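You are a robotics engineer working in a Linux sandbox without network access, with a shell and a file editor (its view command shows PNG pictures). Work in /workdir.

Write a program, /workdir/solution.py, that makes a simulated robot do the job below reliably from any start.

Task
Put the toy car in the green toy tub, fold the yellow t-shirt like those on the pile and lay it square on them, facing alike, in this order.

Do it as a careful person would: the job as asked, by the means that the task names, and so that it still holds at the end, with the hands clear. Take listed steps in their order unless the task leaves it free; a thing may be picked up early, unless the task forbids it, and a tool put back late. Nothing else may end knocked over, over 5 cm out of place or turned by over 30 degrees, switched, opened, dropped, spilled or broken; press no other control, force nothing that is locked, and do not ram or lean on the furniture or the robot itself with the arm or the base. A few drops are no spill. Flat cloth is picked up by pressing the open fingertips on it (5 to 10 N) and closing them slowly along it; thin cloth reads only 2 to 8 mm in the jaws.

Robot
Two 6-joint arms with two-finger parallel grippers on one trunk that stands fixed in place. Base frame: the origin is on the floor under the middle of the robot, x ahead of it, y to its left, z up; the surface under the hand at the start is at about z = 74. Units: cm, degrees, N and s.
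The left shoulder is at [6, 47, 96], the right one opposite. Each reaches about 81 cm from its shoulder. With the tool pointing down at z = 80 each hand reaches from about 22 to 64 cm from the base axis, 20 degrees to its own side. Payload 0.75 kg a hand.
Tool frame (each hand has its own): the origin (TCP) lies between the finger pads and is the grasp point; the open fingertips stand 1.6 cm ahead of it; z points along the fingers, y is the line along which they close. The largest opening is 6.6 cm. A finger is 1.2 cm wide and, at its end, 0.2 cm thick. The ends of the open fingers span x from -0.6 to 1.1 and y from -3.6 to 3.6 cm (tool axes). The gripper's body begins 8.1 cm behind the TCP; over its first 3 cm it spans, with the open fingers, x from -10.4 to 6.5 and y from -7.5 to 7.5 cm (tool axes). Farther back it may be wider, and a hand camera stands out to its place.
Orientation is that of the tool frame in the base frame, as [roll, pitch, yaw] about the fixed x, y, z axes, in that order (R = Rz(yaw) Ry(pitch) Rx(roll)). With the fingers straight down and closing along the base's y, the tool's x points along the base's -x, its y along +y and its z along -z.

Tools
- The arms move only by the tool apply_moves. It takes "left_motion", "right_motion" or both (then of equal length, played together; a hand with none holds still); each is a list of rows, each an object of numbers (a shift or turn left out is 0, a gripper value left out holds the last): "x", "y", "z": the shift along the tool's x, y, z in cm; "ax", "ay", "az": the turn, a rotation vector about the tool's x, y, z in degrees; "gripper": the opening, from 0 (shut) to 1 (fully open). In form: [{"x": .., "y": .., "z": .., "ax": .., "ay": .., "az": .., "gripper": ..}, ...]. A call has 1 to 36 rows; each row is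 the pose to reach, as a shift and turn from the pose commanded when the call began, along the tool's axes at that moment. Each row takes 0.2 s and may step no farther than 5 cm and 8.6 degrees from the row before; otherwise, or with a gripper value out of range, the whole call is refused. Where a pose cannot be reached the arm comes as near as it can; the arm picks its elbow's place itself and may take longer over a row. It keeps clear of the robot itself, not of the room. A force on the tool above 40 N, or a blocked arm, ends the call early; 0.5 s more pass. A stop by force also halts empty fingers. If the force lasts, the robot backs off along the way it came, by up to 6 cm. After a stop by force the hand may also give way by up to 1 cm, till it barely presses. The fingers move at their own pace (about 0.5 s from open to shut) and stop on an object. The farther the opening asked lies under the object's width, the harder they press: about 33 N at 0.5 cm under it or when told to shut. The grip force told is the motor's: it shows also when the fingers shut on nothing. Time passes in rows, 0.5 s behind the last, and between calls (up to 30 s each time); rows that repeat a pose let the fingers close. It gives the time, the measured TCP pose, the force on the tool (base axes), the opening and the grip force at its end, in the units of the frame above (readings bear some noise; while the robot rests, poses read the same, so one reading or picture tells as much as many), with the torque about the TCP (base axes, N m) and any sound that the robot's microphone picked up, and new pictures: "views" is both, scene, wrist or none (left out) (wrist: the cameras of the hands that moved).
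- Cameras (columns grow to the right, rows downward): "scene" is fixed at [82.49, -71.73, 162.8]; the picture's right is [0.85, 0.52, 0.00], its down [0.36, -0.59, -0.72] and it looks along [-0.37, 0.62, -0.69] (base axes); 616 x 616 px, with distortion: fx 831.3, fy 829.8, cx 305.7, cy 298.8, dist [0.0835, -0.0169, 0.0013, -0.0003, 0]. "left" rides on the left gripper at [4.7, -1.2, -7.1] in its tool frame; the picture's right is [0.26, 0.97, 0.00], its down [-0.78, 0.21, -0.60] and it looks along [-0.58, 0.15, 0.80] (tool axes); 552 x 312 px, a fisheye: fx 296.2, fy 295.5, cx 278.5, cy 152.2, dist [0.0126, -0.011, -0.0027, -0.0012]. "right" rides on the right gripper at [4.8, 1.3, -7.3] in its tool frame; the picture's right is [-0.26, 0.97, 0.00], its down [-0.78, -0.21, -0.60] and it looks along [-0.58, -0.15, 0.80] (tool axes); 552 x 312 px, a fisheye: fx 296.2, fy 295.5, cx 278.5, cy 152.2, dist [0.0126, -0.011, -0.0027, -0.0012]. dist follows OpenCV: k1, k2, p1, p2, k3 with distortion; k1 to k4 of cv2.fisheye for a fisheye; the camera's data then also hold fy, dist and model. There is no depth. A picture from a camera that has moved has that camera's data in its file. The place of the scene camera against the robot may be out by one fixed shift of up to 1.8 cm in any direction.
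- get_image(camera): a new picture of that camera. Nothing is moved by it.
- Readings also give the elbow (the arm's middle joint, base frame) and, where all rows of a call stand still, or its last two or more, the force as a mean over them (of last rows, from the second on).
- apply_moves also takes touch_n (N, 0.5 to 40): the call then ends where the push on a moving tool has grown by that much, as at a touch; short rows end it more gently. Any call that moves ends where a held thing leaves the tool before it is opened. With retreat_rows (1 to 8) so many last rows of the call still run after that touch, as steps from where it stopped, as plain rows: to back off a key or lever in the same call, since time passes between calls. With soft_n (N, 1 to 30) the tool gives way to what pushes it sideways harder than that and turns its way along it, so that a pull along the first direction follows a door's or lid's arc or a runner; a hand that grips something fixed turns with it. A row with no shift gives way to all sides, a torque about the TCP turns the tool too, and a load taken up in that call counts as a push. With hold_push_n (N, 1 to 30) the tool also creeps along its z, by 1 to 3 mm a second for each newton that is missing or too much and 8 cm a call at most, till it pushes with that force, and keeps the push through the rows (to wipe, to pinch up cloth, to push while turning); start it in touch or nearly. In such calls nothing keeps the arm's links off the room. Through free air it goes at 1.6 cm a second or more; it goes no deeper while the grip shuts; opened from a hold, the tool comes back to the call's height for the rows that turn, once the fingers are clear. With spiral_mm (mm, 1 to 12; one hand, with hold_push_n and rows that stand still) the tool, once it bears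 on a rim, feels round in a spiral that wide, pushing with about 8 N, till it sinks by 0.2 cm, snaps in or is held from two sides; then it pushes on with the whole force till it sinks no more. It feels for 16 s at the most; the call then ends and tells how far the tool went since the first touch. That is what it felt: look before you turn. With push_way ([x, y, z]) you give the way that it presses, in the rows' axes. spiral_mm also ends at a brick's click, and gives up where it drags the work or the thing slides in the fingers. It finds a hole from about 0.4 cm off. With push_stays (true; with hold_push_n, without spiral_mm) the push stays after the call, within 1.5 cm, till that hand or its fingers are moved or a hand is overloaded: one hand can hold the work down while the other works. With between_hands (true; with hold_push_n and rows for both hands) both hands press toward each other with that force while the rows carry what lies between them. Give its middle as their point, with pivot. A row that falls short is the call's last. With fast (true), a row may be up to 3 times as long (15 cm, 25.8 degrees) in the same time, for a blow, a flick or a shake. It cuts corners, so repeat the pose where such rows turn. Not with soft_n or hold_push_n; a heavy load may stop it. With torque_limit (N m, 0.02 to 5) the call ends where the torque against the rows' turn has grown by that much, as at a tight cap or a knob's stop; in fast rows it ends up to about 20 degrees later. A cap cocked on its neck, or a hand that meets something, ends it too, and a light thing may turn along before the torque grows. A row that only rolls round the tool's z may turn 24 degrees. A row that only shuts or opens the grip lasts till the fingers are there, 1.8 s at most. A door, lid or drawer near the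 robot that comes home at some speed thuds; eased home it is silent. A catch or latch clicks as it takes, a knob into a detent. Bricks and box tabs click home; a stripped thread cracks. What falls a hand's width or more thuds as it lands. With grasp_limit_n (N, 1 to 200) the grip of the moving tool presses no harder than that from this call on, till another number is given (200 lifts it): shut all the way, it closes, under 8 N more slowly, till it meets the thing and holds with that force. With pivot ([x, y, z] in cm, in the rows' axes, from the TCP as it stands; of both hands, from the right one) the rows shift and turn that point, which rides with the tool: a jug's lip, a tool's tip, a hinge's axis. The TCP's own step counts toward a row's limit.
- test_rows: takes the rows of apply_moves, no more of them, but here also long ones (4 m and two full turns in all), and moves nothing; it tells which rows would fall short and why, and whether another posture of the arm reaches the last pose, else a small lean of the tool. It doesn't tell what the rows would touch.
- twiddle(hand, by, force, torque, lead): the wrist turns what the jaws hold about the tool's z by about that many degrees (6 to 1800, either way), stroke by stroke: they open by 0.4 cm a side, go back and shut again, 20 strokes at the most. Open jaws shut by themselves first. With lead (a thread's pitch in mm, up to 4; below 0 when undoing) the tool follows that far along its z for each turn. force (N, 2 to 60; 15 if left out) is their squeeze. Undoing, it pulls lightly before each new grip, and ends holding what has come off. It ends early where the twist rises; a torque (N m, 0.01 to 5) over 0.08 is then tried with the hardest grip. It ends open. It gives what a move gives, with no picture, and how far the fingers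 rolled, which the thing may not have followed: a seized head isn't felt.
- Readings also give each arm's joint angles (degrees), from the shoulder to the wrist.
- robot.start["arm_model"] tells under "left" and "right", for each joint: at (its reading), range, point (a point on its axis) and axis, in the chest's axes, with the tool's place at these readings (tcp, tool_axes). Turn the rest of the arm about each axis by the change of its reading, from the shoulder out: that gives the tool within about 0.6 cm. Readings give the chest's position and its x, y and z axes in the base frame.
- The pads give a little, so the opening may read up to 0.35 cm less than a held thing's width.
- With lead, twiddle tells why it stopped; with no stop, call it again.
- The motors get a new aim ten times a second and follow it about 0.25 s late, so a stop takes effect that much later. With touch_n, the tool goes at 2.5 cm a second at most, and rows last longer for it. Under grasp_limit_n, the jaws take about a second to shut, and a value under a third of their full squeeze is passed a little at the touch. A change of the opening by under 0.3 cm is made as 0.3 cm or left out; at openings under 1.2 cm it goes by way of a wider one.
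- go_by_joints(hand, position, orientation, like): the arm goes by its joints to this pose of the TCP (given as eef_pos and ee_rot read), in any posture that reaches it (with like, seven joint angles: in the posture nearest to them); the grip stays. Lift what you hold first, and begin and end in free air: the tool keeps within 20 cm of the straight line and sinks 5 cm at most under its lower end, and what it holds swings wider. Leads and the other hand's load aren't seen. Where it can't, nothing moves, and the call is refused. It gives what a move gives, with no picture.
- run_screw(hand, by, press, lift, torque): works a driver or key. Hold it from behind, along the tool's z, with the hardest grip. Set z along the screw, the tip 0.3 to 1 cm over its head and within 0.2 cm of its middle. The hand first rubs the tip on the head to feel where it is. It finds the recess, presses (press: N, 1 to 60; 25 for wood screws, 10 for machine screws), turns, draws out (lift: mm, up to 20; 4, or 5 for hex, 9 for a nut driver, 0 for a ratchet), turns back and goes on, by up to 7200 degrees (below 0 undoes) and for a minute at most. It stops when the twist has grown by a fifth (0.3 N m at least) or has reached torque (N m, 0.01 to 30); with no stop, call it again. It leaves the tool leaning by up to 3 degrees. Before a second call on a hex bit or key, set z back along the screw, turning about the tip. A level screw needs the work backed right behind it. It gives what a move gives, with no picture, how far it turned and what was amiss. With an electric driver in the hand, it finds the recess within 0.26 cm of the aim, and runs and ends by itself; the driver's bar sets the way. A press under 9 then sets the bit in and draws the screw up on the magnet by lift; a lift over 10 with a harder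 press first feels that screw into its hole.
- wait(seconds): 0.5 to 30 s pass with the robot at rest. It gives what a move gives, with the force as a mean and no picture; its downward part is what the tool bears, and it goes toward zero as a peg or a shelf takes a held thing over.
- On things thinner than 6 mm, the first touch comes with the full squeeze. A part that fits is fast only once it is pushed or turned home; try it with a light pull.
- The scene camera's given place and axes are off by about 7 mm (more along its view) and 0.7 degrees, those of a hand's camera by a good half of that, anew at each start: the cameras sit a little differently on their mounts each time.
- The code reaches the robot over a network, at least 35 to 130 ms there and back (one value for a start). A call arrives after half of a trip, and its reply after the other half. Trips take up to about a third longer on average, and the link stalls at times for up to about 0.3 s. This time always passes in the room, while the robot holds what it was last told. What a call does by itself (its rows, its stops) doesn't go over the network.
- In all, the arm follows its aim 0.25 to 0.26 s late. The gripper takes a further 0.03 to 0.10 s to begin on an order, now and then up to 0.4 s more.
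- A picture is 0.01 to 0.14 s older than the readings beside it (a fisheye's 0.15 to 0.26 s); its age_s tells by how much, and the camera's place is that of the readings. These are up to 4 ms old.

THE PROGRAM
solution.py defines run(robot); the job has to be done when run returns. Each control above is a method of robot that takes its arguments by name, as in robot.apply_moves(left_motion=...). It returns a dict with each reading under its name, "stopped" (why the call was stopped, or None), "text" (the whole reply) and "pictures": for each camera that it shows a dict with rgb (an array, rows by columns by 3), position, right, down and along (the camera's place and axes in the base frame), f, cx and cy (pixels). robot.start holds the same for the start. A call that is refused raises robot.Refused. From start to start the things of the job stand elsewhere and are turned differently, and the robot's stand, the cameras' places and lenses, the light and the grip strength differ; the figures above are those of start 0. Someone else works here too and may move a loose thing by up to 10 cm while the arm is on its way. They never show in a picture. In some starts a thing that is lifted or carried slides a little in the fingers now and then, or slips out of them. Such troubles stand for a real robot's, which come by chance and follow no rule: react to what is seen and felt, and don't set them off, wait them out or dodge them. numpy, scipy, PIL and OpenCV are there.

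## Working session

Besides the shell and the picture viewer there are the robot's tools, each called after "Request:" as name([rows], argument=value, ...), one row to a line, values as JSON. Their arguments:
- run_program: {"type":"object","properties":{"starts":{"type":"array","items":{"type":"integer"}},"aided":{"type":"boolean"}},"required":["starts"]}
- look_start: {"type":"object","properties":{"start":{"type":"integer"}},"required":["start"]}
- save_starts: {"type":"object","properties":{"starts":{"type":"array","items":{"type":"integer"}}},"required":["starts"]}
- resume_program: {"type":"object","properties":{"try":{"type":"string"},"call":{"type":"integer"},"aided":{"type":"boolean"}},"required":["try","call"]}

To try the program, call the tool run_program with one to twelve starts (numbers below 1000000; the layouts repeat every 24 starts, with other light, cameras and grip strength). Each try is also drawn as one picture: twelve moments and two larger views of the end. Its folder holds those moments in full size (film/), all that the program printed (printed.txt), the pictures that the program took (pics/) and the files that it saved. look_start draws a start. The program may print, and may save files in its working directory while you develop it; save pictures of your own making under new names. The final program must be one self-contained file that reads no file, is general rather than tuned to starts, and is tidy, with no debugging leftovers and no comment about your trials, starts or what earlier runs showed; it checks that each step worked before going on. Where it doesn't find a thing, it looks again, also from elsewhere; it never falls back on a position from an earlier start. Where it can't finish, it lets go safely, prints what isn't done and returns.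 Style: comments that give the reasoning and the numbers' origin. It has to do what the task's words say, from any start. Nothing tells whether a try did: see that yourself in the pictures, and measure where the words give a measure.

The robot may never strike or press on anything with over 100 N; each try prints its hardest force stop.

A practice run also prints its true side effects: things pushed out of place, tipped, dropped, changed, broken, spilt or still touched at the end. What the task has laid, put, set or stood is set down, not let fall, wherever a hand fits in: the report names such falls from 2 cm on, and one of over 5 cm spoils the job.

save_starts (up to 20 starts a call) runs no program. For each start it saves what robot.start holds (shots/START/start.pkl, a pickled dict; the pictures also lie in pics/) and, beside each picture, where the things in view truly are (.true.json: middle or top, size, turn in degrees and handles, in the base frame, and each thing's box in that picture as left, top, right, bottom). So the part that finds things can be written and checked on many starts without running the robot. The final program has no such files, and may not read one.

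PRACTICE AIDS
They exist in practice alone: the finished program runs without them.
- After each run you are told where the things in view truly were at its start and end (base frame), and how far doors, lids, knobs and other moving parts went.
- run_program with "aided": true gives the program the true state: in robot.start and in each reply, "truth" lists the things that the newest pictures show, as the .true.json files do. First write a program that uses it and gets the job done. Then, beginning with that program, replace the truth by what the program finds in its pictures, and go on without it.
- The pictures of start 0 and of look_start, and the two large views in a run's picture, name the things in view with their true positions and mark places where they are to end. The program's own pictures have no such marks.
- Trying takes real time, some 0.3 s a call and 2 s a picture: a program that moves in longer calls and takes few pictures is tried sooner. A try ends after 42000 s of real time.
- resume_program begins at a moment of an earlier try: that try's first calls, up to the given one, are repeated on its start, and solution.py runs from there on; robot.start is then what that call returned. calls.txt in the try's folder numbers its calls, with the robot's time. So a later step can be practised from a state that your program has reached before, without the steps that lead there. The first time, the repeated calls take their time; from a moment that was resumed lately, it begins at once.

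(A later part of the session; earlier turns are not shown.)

```bash
cd /workdir && for f in dev/src/a*.py dev/src/b*.py; do echo "#### $f"; cat $f; done
```

```text
#### dev/src/a_geometry.py
"""Put the toy car in the tub, fold the yellow t-shirt and lay it on the pile.

The left hand moves the car. The right hand does all the cloth work, since it alone
reaches both the shirt and the pile. The shirt lies face down, so its sides and then
its hem are folded onto its back, and the packet is turned over on its way to the pile.
Lengths are in cm and angles in degrees.
"""
import cv2
import numpy as np
from scipy.optimize import least_squares
from scipy.spatial.transform import Rotation
from scipy.stats import theilslopes

UP = np.array([0.0, 0.0, 1.0])
TABLE = 74.0        # height of the work top, from the robot's description
TIP = 1.6           # the fingertips stand this far ahead of the TCP
JAWS = 6.6          # the largest opening
# The front of the gripper's body and the ends of the open fingers, in tool axes from the fingertips.
BODY = np.array([(x, y, -8.1 - TIP) for x in (-10.4, -2, 6.5) for y in (-7.5, 7.5)])
HAND = np.vstack([BODY, [(0, -3.6, 0), (0, 3.6, 0)]])
STAND = 18.2, 87.0  # the robot keeps its hands out of the space behind this x and under this z


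class Unfinished(Exception):
    """A step could not be done; the message tells why."""


# ---------------------------------------------------------------- geometry

def unit(vector):
    vector = np.asarray(vector, float)
    return vector / np.linalg.norm(vector)


def wrap(angle, period=360.0):
    return (angle + period / 2) % period - period / 2


def heading(yaw):
    return np.array([np.cos(np.radians(yaw)), np.sin(np.radians(yaw)), 0.0])


def azimuth(vector):
    return np.degrees(np.arctan2(vector[1], vector[0]))


def turned(rotvec):
    return Rotation.from_rotvec(rotvec).as_matrix()


def spin(axis, angle):
    return turned(unit(axis) * np.radians(angle))


def tool(yaw, lean=0.0, roll=0.0):
    """Tool axes with the fingers down and the jaws closing across the azimuth `yaw`.

    `lean` points the fingers toward that azimuth, `roll` toward its left.
    """
    return spin(UP, yaw) @ spin([1, 0, 0], roll) @ spin([0, -1, 0], lean) @ np.diag([-1.0, 1.0, -1.0])


class Frame:
    """A flat frame on the table: `a` runs along the azimuth `yaw`, `b` to its left."""

    def __init__(self, origin, yaw):
        self.origin = np.array(origin[:2], float)
        self.yaw = wrap(yaw)
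        self.ahead, self.left = heading(yaw), heading(yaw + 90)
        self.axes = np.array([self.ahead[:2], self.left[:2]])

    def at(self, a, b, z=TABLE):
        return np.append(self.origin + np.array([a, b]) @ self.axes, z)

    def local(self, points):
        return (np.asarray(points)[..., :2] - self.origin) @ self.axes.T

    def moved(self, a, b, turn=0.0):
        return Frame(self.at(a, b), self.yaw + turn)


def mirrored(half):
    """The closed outline, counter-clockwise, whose left half (b >= 0) is given from near to far."""
    half = np.array(half, float)
    return np.vstack([half * [1, -1], half[::-1]])


def segments(chain):
    """Starts, spans and outward normals of the pieces of a counter-clockwise chain of points."""
    starts, spans = chain[:-1], np.diff(chain, axis=0)
    real = np.linalg.norm(spans, axis=1) > 1e-6
    starts, spans = starts[real], spans[real]
    return starts, spans, spans[:, ::-1] * [1, -1] / np.linalg.norm(spans, axis=1)[:, None]


def nearest_pieces(chain, points, normals):
    """For each edge point: distance to the nearest piece that faces its way, that piece's
    normal, and the offset along this normal."""
    starts, spans, outward = segments(chain)
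    offsets = points[:, None] - starts
    share = np.clip((offsets * spans).sum(2) / (spans ** 2).sum(1), 0, 1)
    distance = np.linalg.norm(offsets - share[..., None] * spans, axis=2)
    distance[normals @ outward.T < 0.7] += 100.0        # over 45 degrees apart: another edge
    rows, piece = np.arange(len(points)), distance.argmin(1)
    return distance[rows, piece], outward[piece], (offsets[rows, piece] * outward[piece]).sum(1)


def register(chain, edge, frame, gate=5.0):
    """Shift and turn `frame` until `chain` lies on the seen edge.

    Returns the frame and the share of the chain's length that has seen edge on it.
    """
    points, normals = edge
    if len(points) < 10:
        return frame, 0.0
    middle = chain.mean(0)
    for reach in np.geomspace(gate, 0.8, 12):           # narrow the gate as the fit settles
        local = frame.local(points)
        distance, outward, offset = nearest_pieces(chain, local, normals @ frame.axes.T)
        weight = (distance < reach) / (1 + (2 * offset / reach) ** 2)
        lever = local - middle
        slopes = np.c_[outward, lever[:, 0] * outward[:, 1] - lever[:, 1] * outward[:, 0]]
        damping = np.diag([2.0, 2.0, 100.0])            # what no edge shows stays as it was
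        a, b, turn = np.linalg.solve(slopes.T * weight @ slopes + damping, slopes.T @ (weight * offset))
        frame = frame.moved(*(middle + [a, b]), np.degrees(turn)).moved(*-middle)
    starts, spans, _ = segments(chain)
    marks = np.vstack([start + span * np.arange(0, 1, 0.5 / np.linalg.norm(span))[:, None]
                       for start, span in zip(starts, spans)])
    gaps = np.linalg.norm(marks[:, None] - frame.local(points), axis=2).min(1)
    return frame, float((gaps < 0.8).mean())

#### dev/src/b_arm.py

# ---------------------------------------------------------------- arms

class Arm:
    """One arm. Poses are (fingertip point, tool axes) as they truly are in the room.

    The readings come from the motors and are some degrees off. `fault` holds the offsets of
    the six joints, the hand camera's shift and turn on its mount, and a shift of the whole
    arm; `calibrate` finds them, and every pose is converted with them.
    """

    # How large these faults are expected to be. The wrist's are the "2 to 6 degrees" of the
    # robot's description; the others keep the fingertips within its "some millimetres".
    spread = np.array([0.7, 0.7, 1.0, 2.5, 3.0, 3.0] + [0.3] * 3 + [0.4] * 3 + [0.35, 0.35, 0.7])

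    def __init__(self, robot, side):
        self.robot, self.side, self.reply = robot, side, robot.start
        model = robot.start["arm_model"][side]
        joints = np.array(model["point"], float)
        self.shoulder = joints[1] + robot.start["chest position"]
        self.upper = np.linalg.norm(joints[3] - joints[1])
        self.fore = np.linalg.norm(joints[5] - joints[3])
        self.hand = np.linalg.norm(model["tcp"] - joints[5]) + TIP
        self.fault = np.zeros(15)
        self.aim = self.reading()       # rows count from the commanded pose, so keep track of it
        self.grip = 1.0
        self.obstacles = {}             # the frames of things to keep clear of, by their kind
        tip, axes = self.aim
        self.lens = axes.T @ (robot.start["pictures"][side]["position"] - tip)
        # The joints' offsets leave the fingertips about right in the middle of the work space.
        middle = np.array([45.0, self.shoulder[1] / 2, 85.0])
        _, hinges, pivots = self.posture(middle, tool(0))
        self.neutral = np.cross(hinges, middle - pivots).T

    # -- kinematics

    def posture(self, tip, axes):
        """(span to the wrist, forearm roll, wrist pitch, hand roll), joint axes, points on them."""
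        wrist = tip - self.hand * axes[:, 2]
        out = wrist - self.shoulder
        span = np.linalg.norm(out)
        level = unit(out * [1, 1, 0])
        across = np.cross(UP, level)
        cosine = (self.upper ** 2 + span ** 2 - self.fore ** 2) / (2 * self.upper * span)
        rise = np.arcsin(out[2] / span) + np.arccos(np.clip(cosine, -1, 1))
        elbow = self.shoulder + self.upper * (np.cos(rise) * level + np.sin(rise) * UP)
        fore, fingers = unit(wrist - elbow), axes[:, 2]
        hinge = unit(np.cross(fore, fingers) + 1e-9 * across)
        angles = np.degrees([np.arctan2(np.cross(across, hinge) @ fore, across @ hinge),
                             np.arccos(np.clip(fore @ fingers, -1, 1)),
                             np.arctan2(np.cross(hinge, axes[:, 1]) @ fingers, hinge @ axes[:, 1])])
        return ((span, *angles), np.array([UP, across, across, fore, hinge, fingers]),
                np.array([self.shoulder, self.shoulder, elbow, wrist, wrist, wrist]))

    def gain(self, pose, camera=None):
        """The matrix from `fault` to the shift and turn of the fingertips, or of the camera."""
        _, hinges, pivots = self.posture(*pose)
        point = pose[0] if camera is None else camera
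        gain = np.zeros((6, 15))
        gain[:3, :6] = np.radians(np.cross(hinges, point - pivots).T - self.neutral)
        gain[3:, :6] = np.radians(hinges.T)
        gain[:3, 12:] = np.eye(3)
        if camera is not None:
            gain[:3, 6:9], gain[3:, 9:12] = pose[1], np.radians(pose[1])
        return gain

    def convert(self, pose, sign):
        """From a pose as read to the true one (sign 1), or back (sign -1)."""
        error = sign * self.gain(pose) @ self.fault
        return pose[0] + error[:3], turned(error[3:]) @ pose[1]

    def reaches(self, tip, axes, span=58.0):
        """Whether the pose is well inside the joints' ranges. The arm is 60.6 long to the
        wrist; near that stretch it sags, and its reckoned force nears the 40 N stop."""
        (length, fore_roll, pitch, hand_roll), _, _ = self.posture(*self.convert((tip, axes), -1))
        hand = tip + HAND @ axes.T
        on_stand = np.any((hand[:, 0] < STAND[0]) & (hand[:, 2] < STAND[1]))
        return (14 < length < span and 12 < pitch < 118 and abs(fore_roll) < 140 and abs(hand_roll) < 165
                and not on_stand and (tip + BODY @ axes.T)[:, 2].min() > TABLE + 0.2)

    def bumps(self, tip, axes):
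        """Whether the gripper's body comes within 4 cm of an obstacle's sides and 1 cm of its top."""
        body = tip + BODY @ axes.T
        return any(np.any(np.all(np.abs(frame.local(body)) < [kind.length / 2 + 4, kind.width / 2 + 4], axis=1)
                          & (body[:, 2] < kind.height + 1.5))
                   for kind, frame in self.obstacles.items())

    def tilted(self, tip, axes, span=58.0):
        """The least lean from or toward the shoulder that brings the pose in reach, and that pose."""
        across = heading(azimuth(tip - self.shoulder) - 90)
        for lean in sorted(range(-44, 90, 2), key=abs):
            if self.reaches(tip, spin(across, lean) @ axes, span):
                return abs(lean), (tip, spin(across, lean) @ axes)
        return np.inf, None

    def stance(self, tip, yaw, roll=0.0, lean=0.0, most=46):
        """The pose at `tip`, tilted no more than the reach asks. The hand gives up its roll
        rather than tilt by more than `most` degrees, or bump into something."""
        options = []
        for share in np.linspace(1, 0, 11 if roll else 2):
            cost, pose = self.tilted(tip, tool(yaw, lean, roll * share), 58.5 - 0.5 * share)
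            options.append((cost + 100 * bool(pose and self.bumps(*pose)), pose))
            if options[-1][0] <= most:
                break
        pose = min(options, key=lambda option: option[0])[1]
        if pose is None:
            raise Unfinished("the %s hand doesn't reach %s" % (self.side, np.round(tip)))
        return pose

    def level_stance(self, tip, yaw, roll=0.0):
        """As `stance`, with both fingertips at one height; if need be the jaws give up some of
        their yaw for it. Beyond 45 degrees of lean the gripper's body would near the table."""
        radial = wrap(azimuth(tip - self.shoulder) - yaw, 180)
        for share in np.linspace(0, 1, 5):
            for lean in sorted(range(-44, 45, 2), key=abs):
                axes = tool(yaw + share * radial, lean, roll)
                if self.reaches(tip, axes, 58 + share):
                    return tip, axes
        raise Unfinished("the %s hand doesn't reach %s" % (self.side, np.round(tip)))

    # -- readings

    def reading(self):
        axes = Rotation.from_euler("xyz", self.reply[self.side + "_ee_rot"], degrees=True).as_matrix()
        return np.array(self.reply[self.side + "_eef_pos"], float) + TIP * axes[:, 2], axes

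    def pose(self):
        return self.convert(self.reading(), 1)

    def goal(self):
        return self.convert(self.aim, 1)

    def opening(self):
        return self.reply[self.side + "_opening"]

    def squeeze(self):
        return self.reply[self.side + "_grasp_force"]

    # -- moves

    def send(self, poses, **options):
        """One call through poses given as read. Returns whether it ran to its end."""
        tip, axes = self.aim
        rows = []
        for point, turn in poses:
            shift = axes.T @ (point - tip) - TIP * (axes.T @ turn[:, 2] - UP)
            rotvec = np.degrees(Rotation.from_matrix(axes.T @ turn).as_rotvec())
            values = [*shift, *rotvec, self.grip]
            rows.append(dict(zip(("x", "y", "z", "ax", "ay", "az", "gripper"), map(float, values))))
        self.reply = self.robot.apply_moves(**{self.side + "_motion": rows}, **options)
        dev_call(self, poses[-1], options)  #DEV
        self.aim = poses[-1]
        if self.reply["stopped"] or "out of reach" in self.reply["text"]:
            self.aim = self.reading()
            return False
        if "hold_push_n" in options:    # the aim has crept to about 0.8 under the hand
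            self.aim = np.append(self.aim[0][:2], self.reading()[0][2] - 0.8), self.aim[1]
        return True

    def move(self, *poses, opening=None, step=4.0, turn=7.0, rest=0, **options):
        """Go through the poses on straight lines, by `step` cm and `turn` degrees a row at most."""
        if opening is not None:
            self.grip = min(1.0, opening / JAWS)
        rows, (tip, axes) = [], self.aim
        for pose in poses:
            to_tip, to_axes = self.convert(pose, -1)
            rotvec = Rotation.from_matrix(axes.T @ to_axes).as_rotvec()
            count = int(np.ceil(max(np.linalg.norm(to_tip - tip) / step,
                                    np.degrees(np.linalg.norm(rotvec)) / turn, 1e-6)))
            rows += [(tip + (to_tip - tip) * k, axes @ turned(rotvec * k))
                     for k in np.arange(1, count + 1) / count]
            tip, axes = to_tip, to_axes
        rows += [(tip, axes)] * rest
        return all(self.send(rows[i:i + 36], **options) for i in range(0, len(rows), 36))

    def stay(self, rows, opening=None, **options):
        return self.move(opening=opening, rest=rows, **options)

    def pushing(self, force):
        """The options for a push straight down."""
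        return dict(hold_push_n=force, push_way=[float(v) for v in self.aim[1].T @ -UP])

    def shortfall(self, tip):
        """What friction and sag have left between the fingertips and `tip`."""
        return tip - self.pose()[0]

    def travel(self, pose, opening=None):
        """Go to a pose through free air: first up, then over, then down."""
        clear = TABLE + 10.0            # over the tub, the pile and the robot's own stand
        for _ in range(3):              # friction alone can set off a force stop
            start, way = self.goal(), []
            if np.linalg.norm((pose[0] - start[0])[:2]) > 3 or np.trace(pose[1].T @ start[1]) < 2.5:
                first, last = (self.raised(end, max(clear, end[0][2])) for end in (start, pose))
                way = [first] * int(start[0][2] < clear - 1) + [self.midway(first, last), last]
            if self.move(*way, pose, opening=opening, rest=1):
                return
        raise Unfinished("the %s arm is blocked: %s" % (self.side, self.reply["stopped"]))

    def midway(self, first, last):
        """The pose between two, with the hand's roll halfway: its joint can't pass 180 degrees."""
        tip, fingers = (first[0] + last[0]) / 2, unit(first[1][:, 2] + last[1][:, 2])
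        axes = Rotation.align_vectors([fingers, first[1][:, 1]], [UP, [0, 1, 0]], [1e4, 1])[0].as_matrix()
        rolls = [self.posture(*pose)[0][3] for pose in (first, last, (tip, axes))]
        return tip, axes @ spin(UP, (rolls[0] + rolls[1]) / 2 - rolls[2])

    def raised(self, pose, height):
        """The pose lifted to `height`, and drawn toward the shoulder if that keeps it in reach."""
        tip = np.append(pose[0][:2], height)
        inward = unit((self.shoulder - tip) * [1, 1, 0])
        back = next((d for d in range(10) if self.reaches(tip + d * inward, pose[1], 58.5)), 0)
        return tip + back * inward, pose[1]

    # -- looking

    def look(self, target, yaw, distance, slant=0.0):
        """A picture with `target` between the open fingertips, from about `distance` away and
        `slant` degrees off the vertical, or as near to that as the arm reaches."""
        sight = unit(-self.lens)
        offset = np.degrees(np.arctan2(-sight[0], sight[2]))
        wishes = sorted((nearer + 0.4 * abs(more) + 0.1 * abs(swing), nearer, more, swing)
                        for nearer in np.arange(0, distance / 3, 2)
                        for more in range(-20, 45, 4) for swing in (0, -25, 25))
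        for _, nearer, more, swing in wishes:
            axes = tool(yaw + swing, slant + more - offset)
            tip = target - axes @ sight * (distance - nearer - np.linalg.norm(self.lens))
            if tip[0] > min(STAND[0] + 4, target[0] - 1) and self.reaches(tip, axes, 57.0):
                self.travel((tip, axes), opening=JAWS)
                # A push leaves the commanded height uncertain; here it is seen free of load.
                self.aim = self.aim[0] + 0.5 * UP * (self.reading()[0] - self.aim[0]), self.aim[1]
                return self.picture()
        raise Unfinished("the %s hand can't look at %s" % (self.side, np.round(target)))

    def picture(self):
        reply = self.robot.get_image(camera=self.side)
        dev_picture(self, reply)  #DEV
        return self.view(reply)

    def view(self, reply):
        picture = reply["pictures"][self.side]
        return View(picture, self, self.gain(self.reading(), np.array(picture["position"])))

    def park(self):
        """Set down what the jaws may still hold, and go out of the way."""
        if self.grip == 0:
            tip, axes = self.goal()
            self.move((np.append(tip[:2], TABLE + 1.5), axes), step=0.5, touch_n=12)
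            self.stay(3, opening=self.opening() + 2)
        self.travel(self.stance(np.array([32.0, 0.8 * self.shoulder[1], TABLE + 24]), 0), opening=JAWS)


class SceneCamera:
    """The fixed camera; `fault` is its shift (up to 1.8 + 0.7 cm) and turn (0.7 degrees)."""

    spread = np.array([1.3] * 3 + [0.6] * 3)

    def __init__(self, robot):
        self.robot, self.fault = robot, np.zeros(6)

    def picture(self):
        reply = self.robot.get_image(camera="scene")
        dev_picture(None, reply)  #DEV
        return self.view(reply)

    def view(self, reply):
        return View(reply["pictures"]["scene"], self, np.diag([1.0] * 3 + [np.radians(1)] * 3))
```

```bash
cd /workdir && for f in dev/src/c*.py dev/src/d*.py; do echo "#### $f"; cat $f; done
```

```text
#### dev/src/c_vision.py

# ---------------------------------------------------------------- seeing

class View:
    """A picture with its camera, placed by what its owner's `fault` is at the time of use."""

    def __init__(self, picture, owner, gain):
        self.owner, self.gain = owner, gain
        self.rgb = picture["rgb"]  #DEV
        self.told = (np.array(picture["position"], float),
                     np.array([picture[name] for name in ("right", "down", "along")], float))
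        self.focal = picture["f"]
        self.matrix = np.array([[picture["f"], 0, picture["cx"]], [0, picture["fy"], picture["cy"]], [0, 0, 1.0]])
        self.dist = np.array(picture["dist"], float)
        self.fisheye = picture["model"] == "fisheye"
        self.sort_colours(picture["rgb"])

    def sort_colours(self, rgb):
        """Sort the pixels by colour ratios, which shadows leave alone. In logarithms,
        green / blue is about 0.4 on wood and 1.0 on the shirt, red / green 0.25 on both,
        0.9 on red paint, -0.4 on the tub and -0.25 on the blue shirt."""
        red, green, blue = (cv2.GaussianBlur(rgb.astype(np.float32), (0, 0), 0.8) + 3).transpose(2, 0, 1)
        redness, yellowness = np.log(red / green), np.log(green / blue)
        bright = np.maximum(np.maximum(red, green), blue)
        warm = (redness > 0.03) & (redness < 0.5) & (bright > 50)
        values, limit = yellowness[warm & (yellowness > 0.2)], 0.68
        for _ in range(5):      # the colour cast differs, so put the limit midway between the two
            low, high = values[values < limit], values[values > limit]
            if min(len(low), len(high)) > 500:
                limit = np.clip((np.median(low) + np.median(high)) / 2, 0.56, 0.8)
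        masks = {"yellow": warm & (yellowness > limit),
                 "red": (redness > 0.62) & (yellowness < 0.75) & (bright > 45),
                 "green": (redness < -0.1) & (yellowness > 0.55) & (bright > 35),
                 "blue": (redness < -0.03) & (yellowness < -0.1) & (bright > 45)}
        self.masks = {name: cv2.morphologyEx(mask.astype(np.uint8), cv2.MORPH_OPEN, np.ones((3, 3)))
                      for name, mask in masks.items()}
        # The robot is dark grey. Where it shows, the picture tells nothing about the table.
        grey = (bright < 0.55 * np.percentile(bright, 75)) & (np.abs(redness) + np.abs(yellowness) < 0.75)
        dark = (grey | (bright < 35)) & ~(masks["blue"] & (yellowness < -0.2))
        self.hidden = cv2.morphologyEx(dark.astype(np.uint8), cv2.MORPH_OPEN, np.ones((5, 5)))
        self.hidden = cv2.dilate(self.hidden, np.ones((9, 9)))
        self.hidden[:3] = self.hidden[-3:] = self.hidden[:, :3] = self.hidden[:, -3:] = 1

    def camera(self):
        error = self.gain @ self.owner.fault
        return self.told[0] + error[:3], self.told[1] @ turned(error[3:]).T

    def rays(self, pixels):
        """Unit rays in the camera's axes."""
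        pixels = np.asarray(pixels, float).reshape(-1, 1, 2)
        undistort = cv2.fisheye.undistortPoints if self.fisheye else cv2.undistortPoints
        rays = np.c_[undistort(pixels, self.matrix, self.dist)[:, 0], np.ones(len(pixels))]
        return rays / np.linalg.norm(rays, axis=1)[:, None]

    def ground(self, rays, height):
        """Where the rays meet the level plane at `height`, and how far off that is."""
        position, axes = self.camera()
        rays = rays @ axes
        ranges = (height - position[2]) / np.minimum(rays[:, 2], -0.05)
        return position[:2] + rays[:, :2] * ranges[:, None], ranges

    def pixels(self, points):
        """Where points of the room show in the picture; far outside it if they don't."""
        position, axes = self.camera()
        local = (points.reshape(-1, 3) - position) @ axes.T
        outside = local[:, 2] < (0.4 if self.fisheye else 0.8) * np.linalg.norm(local, axis=1)
        local[outside] = UP
        project = cv2.fisheye.projectPoints if self.fisheye else cv2.projectPoints
        pixels = project(local[:, None], np.zeros(3), np.zeros(3), self.matrix, self.dist)[0][:, 0]
        pixels[outside] = -1000
        return pixels.reshape(*points.shape[:-1], 2).astype(np.float32)

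    def border(self, colour):
        """Rays through the outer border of the colour's patches, and through pixels just outside it."""
        mask = self.masks[colour]
        contours = [c[:, 0] for c in cv2.findContours(mask, cv2.RETR_EXTERNAL, cv2.CHAIN_APPROX_NONE)[0]
                    if cv2.contourArea(c) > 200]
        inner, outer = [np.zeros((0, 2))], [np.zeros((0, 2))]
        for contour in contours:
            along = np.roll(contour, -3, 0) - np.roll(contour, 3, 0) + 1e-3
            along /= np.linalg.norm(along, axis=1)[:, None]
            seen = self.hidden[contour[:, 1], contour[:, 0]] == 0
            # The border runs half a pixel outside the patch's last pixels.
            pixels = (contour + 0.5 * along[:, ::-1] * [-1, 1])[seen]
            inner.append(pixels)
            outer.append(pixels + along[seen])
        inner, outer = np.vstack(inner), np.vstack(outer)
        return (self.rays(inner), self.rays(outer)) if len(inner) else (np.zeros((0, 3)),) * 2

    def on_plane(self, border, height):
        """A border's points on the plane at `height`, their outward normals and their ranges."""
        points, ranges = self.ground(border[0], height)
        along = self.ground(border[1], height)[0] - points
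        return points, along[:, ::-1] * [1, -1] / (np.linalg.norm(along, axis=1)[:, None] + 1e-9), ranges


def seen_edge(views, colour, height):
    """The colour's border in all the views, as points on a level plane and outward normals."""
    parts = [view.on_plane(view.border(colour), height) for view in views]
    return np.vstack([part[0] for part in parts]), np.vstack([part[1] for part in parts])


class Plan:
    """The views' votes on a level grid: above 0 where the colour shows, below 0 where another does."""

    def __init__(self, views, colour, height, frame, half_size, cell):
        self.frame, self.cell = frame, cell
        self.half = np.round(np.array(half_size) / cell).astype(int)
        a, b = np.meshgrid(*(np.arange(-n, n + 1) * cell for n in self.half))
        points = np.dstack([frame.origin + np.dstack([a, b]) @ frame.axes, np.full(a.shape, height)])
        self.votes = np.zeros(a.shape, np.float32)
        for view in views:
            vote = np.where(view.masks[colour], 1, np.where(view.hidden, 0, -1)).astype(np.float32)
            self.votes += cv2.remap(vote, view.pixels(points), None, cv2.INTER_NEAREST)

    def place(self, column, row, turn):
        return self.frame.moved(*(np.array([column, row]) - self.half) * self.cell, turn)

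    def patches(self, gap):
        """(frame at the middle, along the long side; length; width; area) of each patch, with
        gaps up to `gap` wide closed."""
        kernel = cv2.getStructuringElement(cv2.MORPH_ELLIPSE, (int(gap / self.cell) | 1,) * 2)
        mask = cv2.morphologyEx((self.votes > 0).astype(np.uint8), cv2.MORPH_CLOSE, kernel)
        found = []
        for contour in cv2.findContours(mask, cv2.RETR_EXTERNAL, cv2.CHAIN_APPROX_NONE)[0]:
            middle, (length, width), turn = cv2.minAreaRect(contour)
            if width > length:
                length, width, turn = width, length, turn + 90
            found.append((self.place(*middle, turn), (length + 1) * self.cell, (width + 1) * self.cell,
                          cv2.contourArea(contour) * self.cell ** 2))
        return found

    def best_match(self, outline):
        """The frame in which the outline covers most of the colour and least of anything else."""
        middle = outline.mean(0)
        radius = int(np.linalg.norm(outline - middle, axis=1).max() / self.cell) + 2
        votes = np.where(self.votes > 0, 2.0, np.sign(self.votes)).astype(np.float32)
        best = -np.inf, None
        for turn in range(0, 360, 4):
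            corners = (outline - middle) @ Frame([0, 0], turn).axes / self.cell + radius
            shape = cv2.fillPoly(np.zeros((2 * radius + 1,) * 2, np.float32), [np.round(corners).astype(np.int32)], 1)
            _, score, _, place = cv2.minMaxLoc(cv2.filter2D(votes, -1, shape, borderType=cv2.BORDER_CONSTANT))
            if score > best[0]:
                best = score, self.place(*place, turn).moved(*-middle)
        return best[1]


def whole_table(views, colour, height, cell):
    """A plan of all that either hand can reach."""
    return Plan(views, colour, height, Frame([48, 0], 0), (40, 100), cell)


def calibrate(views, outline, frame, height):
    """Find the faults of the views' owners, and the frame of a flat yellow thing of known outline.

    Returns that frame and each view's remaining misfit in pixels.
    """
    owners = list(dict.fromkeys(view.owner for view in views))
    spread = np.concatenate([owner.spread for owner in owners])
    cuts = np.cumsum([len(owner.spread) for owner in owners])[:-1]
    borders = [(view, view.border("yellow")) for view in views]
    borders = [(view, [rays[::len(rays) // 70 + 1] for rays in border])
               for view, border in borders if len(border[0]) > 60]

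    def misfits(guess):
        for owner, fault in zip(owners, np.split(guess[3:] * spread, cuts)):
            owner.fault = fault
        place, found = frame.moved(*guess[:3]), []
        for view, border in borders:
            points, normals, ranges = view.on_plane(border, height)
            distance, _, offset = nearest_pieces(outline, place.local(points), normals @ place.axes.T)
            found.append(np.sign(offset) * distance * view.focal / ranges)
        return found

    def residuals(guess, scale):
        pixels = np.concatenate(misfits(guess))
        softened = np.sign(pixels) * scale * np.sqrt(np.log1p((pixels / scale) ** 2))
        return np.append(softened / 3, guess[3:])   # neighbouring points share their error: 3 px each

    if not borders:
        return frame, [np.inf]
    guess = np.zeros(3 + len(spread))
    for scale in (15, 5, 1.5):      # 4 degrees at the wrist are 20 px; strays are weighed down by steps
        guess = least_squares(residuals, guess, args=(scale,), max_nfev=12, ftol=1e-3).x
    return frame.moved(*guess[:3]), [float(np.median(np.abs(misfit))) for misfit in misfits(guess)]

#### dev/src/d_car.py

# ---------------------------------------------------------------- the things

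class Kind:
    """A thing that is found by its colour: the height at which its silhouette is widest, and
    the silhouette's size from above."""

    def __init__(self, name, colour, height, length, width):
        self.name, self.colour, self.height, self.length, self.width = name, colour, height, length, width

    def spot(self, views, arm, slack):
        """The frame of the patch in the arm's range whose size is right within `slack`, or None."""
        best = slack, None
        for frame, length, width, area in whole_table(views, self.colour, self.height, 0.2).patches(1.2):
            misfit = abs(length - self.length) + abs(width - self.width)
            if (misfit < best[0] and area > 0.4 * length * width
                    and np.linalg.norm(frame.origin - arm.shoulder[:2]) < 85):
                best = misfit, frame
        return best[1]

    def locate(self, arm, views, distance):
        """Find the thing roughly in the views or by searching, then measure it from above."""
        size = self.length + self.width
        guess = self.spot(views, arm, 0.55 * size)      # a slanted or partial view distorts it
        for target in ([guess.origin] if guess else []) + search_places(arm):
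            for _ in range(3):
                outward = azimuth(np.append(target, 0) - arm.shoulder)
                view = arm.look(np.append(target, self.height), outward, distance)
                frame = self.spot([view], arm, 0.7 * size)
                if frame is None:
                    break
                centred, target = np.linalg.norm(frame.origin - target) < 3, frame.origin
                if centred and self.spot([view], arm, 0.22 * size):
                    return frame, view
        raise Unfinished("the %s was not found" % self.name)


def search_places(arm):
    """Spots that together show all of the table that the arm reaches."""
    side = np.sign(arm.shoulder[1])
    return [np.array([x, side * y]) for y in (15, 35, 55, 75, -5) for x in (35, 55)]


# Sizes as measured on the things. Of the car only the red body counts, without the wheels.
CAR = Kind("toy car", "red", TABLE + 2.7, 8.8, 2.9)
TUB = Kind("green tub", "green", TABLE + 4.3, 15.0, 10.0)
PILE = Kind("pile of shirts", "blue", TABLE + 3.7, 22.9, 18.9)


# ---------------------------------------------------------------- the car

class CarJob:
    """Puts the car in the tub."""

    HOLD = 1.3      # fingertips over the car's foot: the pads then lie on its sides, between the wheels
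    FLOOR = 0.4     # thickness of the tub's floor

    def __init__(self, arm, scene):
        self.arm, self.scene = arm, scene

    def run(self):
        """Look, and act on what is seen, until the car is seen in the tub. Returns the tub's frame."""
        for _ in range(7):
            before = self.scene.picture()
            tub, view = TUB.locate(self.arm, [before], 30)
            dev_top('tub', view, tub, (-12, 12, -12, 12), TUB.height, .1); log('TUB', tub.origin, tub.yaw); dev_truth('green toy tub')  #DEV
            if self.holds_car(tub, view):
                return tub
            car, seen = CAR.locate(self.arm, [view, before], 22)
            dev_top('car', seen, car, (-12, 12, -12, 12), CAR.height, .1); log('CAR', car.origin, car.yaw); dev_truth('toy car')  #DEV
            pick, place = self.plan(car, tub)
            if self.pick_up(car, pick):
                self.deliver(pick, place, before)
        raise Unfinished("the car could not be put in the tub")

    def holds_car(self, tub, view):
        """Whether the car lies in the tub: to lie on its floor, it can be off its middle by
        3 cm along it and 2.5 cm across."""
        car = CAR.spot([view], self.arm, 5.0)
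        return car is not None and bool(np.all(np.abs(tub.local(car.origin)) < [3.2, 2.8]))

    def plan(self, car, tub):
        """Poses for taking the car and for setting it down along the tub.

        A lean along the car, kept in both, adds reach and leaves the car level. Any other tilt
        tips the car in the jaws, so it counts five times as much.
        """
        def best(tip, yaws, lean):
            options = [(self.arm.tilted(tip, tool(yaw, lean), 58.5), cost) for yaw, cost in yaws]
            return min(((5 * tilt + cost, pose) for (tilt, pose), cost in options), key=lambda o: o[0])

        car_yaws = [(car.yaw + flip, 0) for flip in (0, 180)]
        tub_yaws = [(tub.yaw + flip + skew, abs(skew)) for flip in (0, 180) for skew in (0, -12, 12)]
        plans = []
        for lean in range(-32, 33, 8):
            pick = best(car.at(0, 0, TABLE + self.HOLD), car_yaws, lean)
            place = best(tub.at(0, 0, TABLE + self.HOLD + self.FLOOR), tub_yaws, lean)
            plans.append((pick[0] + place[0] + abs(lean), pick[1], place[1]))
        cost, pick, place = min(plans, key=lambda plan: plan[0])
        log('PLAN cost', cost)  #DEV
        if cost > 200:
            raise Unfinished("the car or the tub is out of the left hand's reach")
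        return pick, place

    def hover(self, pose, height):
        """Stop over the pose; returns the pose, corrected for what the hand is off sideways."""
        above = self.arm.raised(pose, pose[0][2] + height)
        self.arm.travel(above)
        return pose[0] + self.arm.shortfall(above[0]) * [0.7, 0.7, 0], pose[1]

    def descend(self, pose):
        """Go down gently. Returns whether the hand got there, or as near as a car allows that
        has slid in the jaws; on the tub's rim it would stop 4 cm short."""
        for _ in range(8):          # friction can feign a touch, but not an upward force over 6 N
            free = self.arm.move(pose, step=0.5, touch_n=12)
            left = self.arm.pose()[0][2] - pose[0][2]
            if free or left < 0.5 or self.arm.reply["left_force"][2] > 6:
                break
        if free and left > 0.3:     # friction holds the hand back on its way down
            self.arm.move((self.arm.goal()[0] - min(left, 1.5) * UP, pose[1]), step=0.3)
        return left < 2.5

    def withdraw(self):
        self.arm.move(self.arm.raised(self.arm.goal(), TABLE + 11), step=2.5)

    def pick_up(self, car, pose):
        """Returns whether the car hangs in the jaws."""
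        pose = self.hover(pose, 6.0)
        # Someone may have moved the car meanwhile: it has to show between the fingers.
        votes = Plan([self.arm.picture()], "red", CAR.height, car, (3.5, 1.0), 0.2).votes
        log('car share', float((votes > 0).mean()), float((votes < 0).mean()))  #DEV
        if (votes < 0).sum() > 0.6 * (votes > 0).sum():
            return False
        if self.descend(pose):
            self.arm.stay(4, opening=0, grasp_limit_n=30)
        self.withdraw()
        return self.arm.grip == 0 and self.arm.opening() > 1.5

    def deliver(self, pick, place, before):
        """Set the car down in the tub, or where it stood if the tub is no longer there."""
        pose = self.hover(place, 7.0)
        if self.arm.opening() < 1.5:        # it has slipped out; the next look finds it
            return
        was = cv2.dilate(before.masks["green"] | before.hidden, np.ones((9, 9)))
        now = self.scene.picture().masks["green"]
        log('tub share outside', float((now & ~was & 1).sum() / max(1, now.sum())))  #DEV
        if (now > was).sum() > 0.05 * now.sum() or not self.descend(pose):
            self.withdraw()
            self.descend(self.hover(pick, 7.0))
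        self.arm.stay(3, opening=self.arm.opening() + 1.4)      # no wider: the tub's walls are near
        self.withdraw()
```

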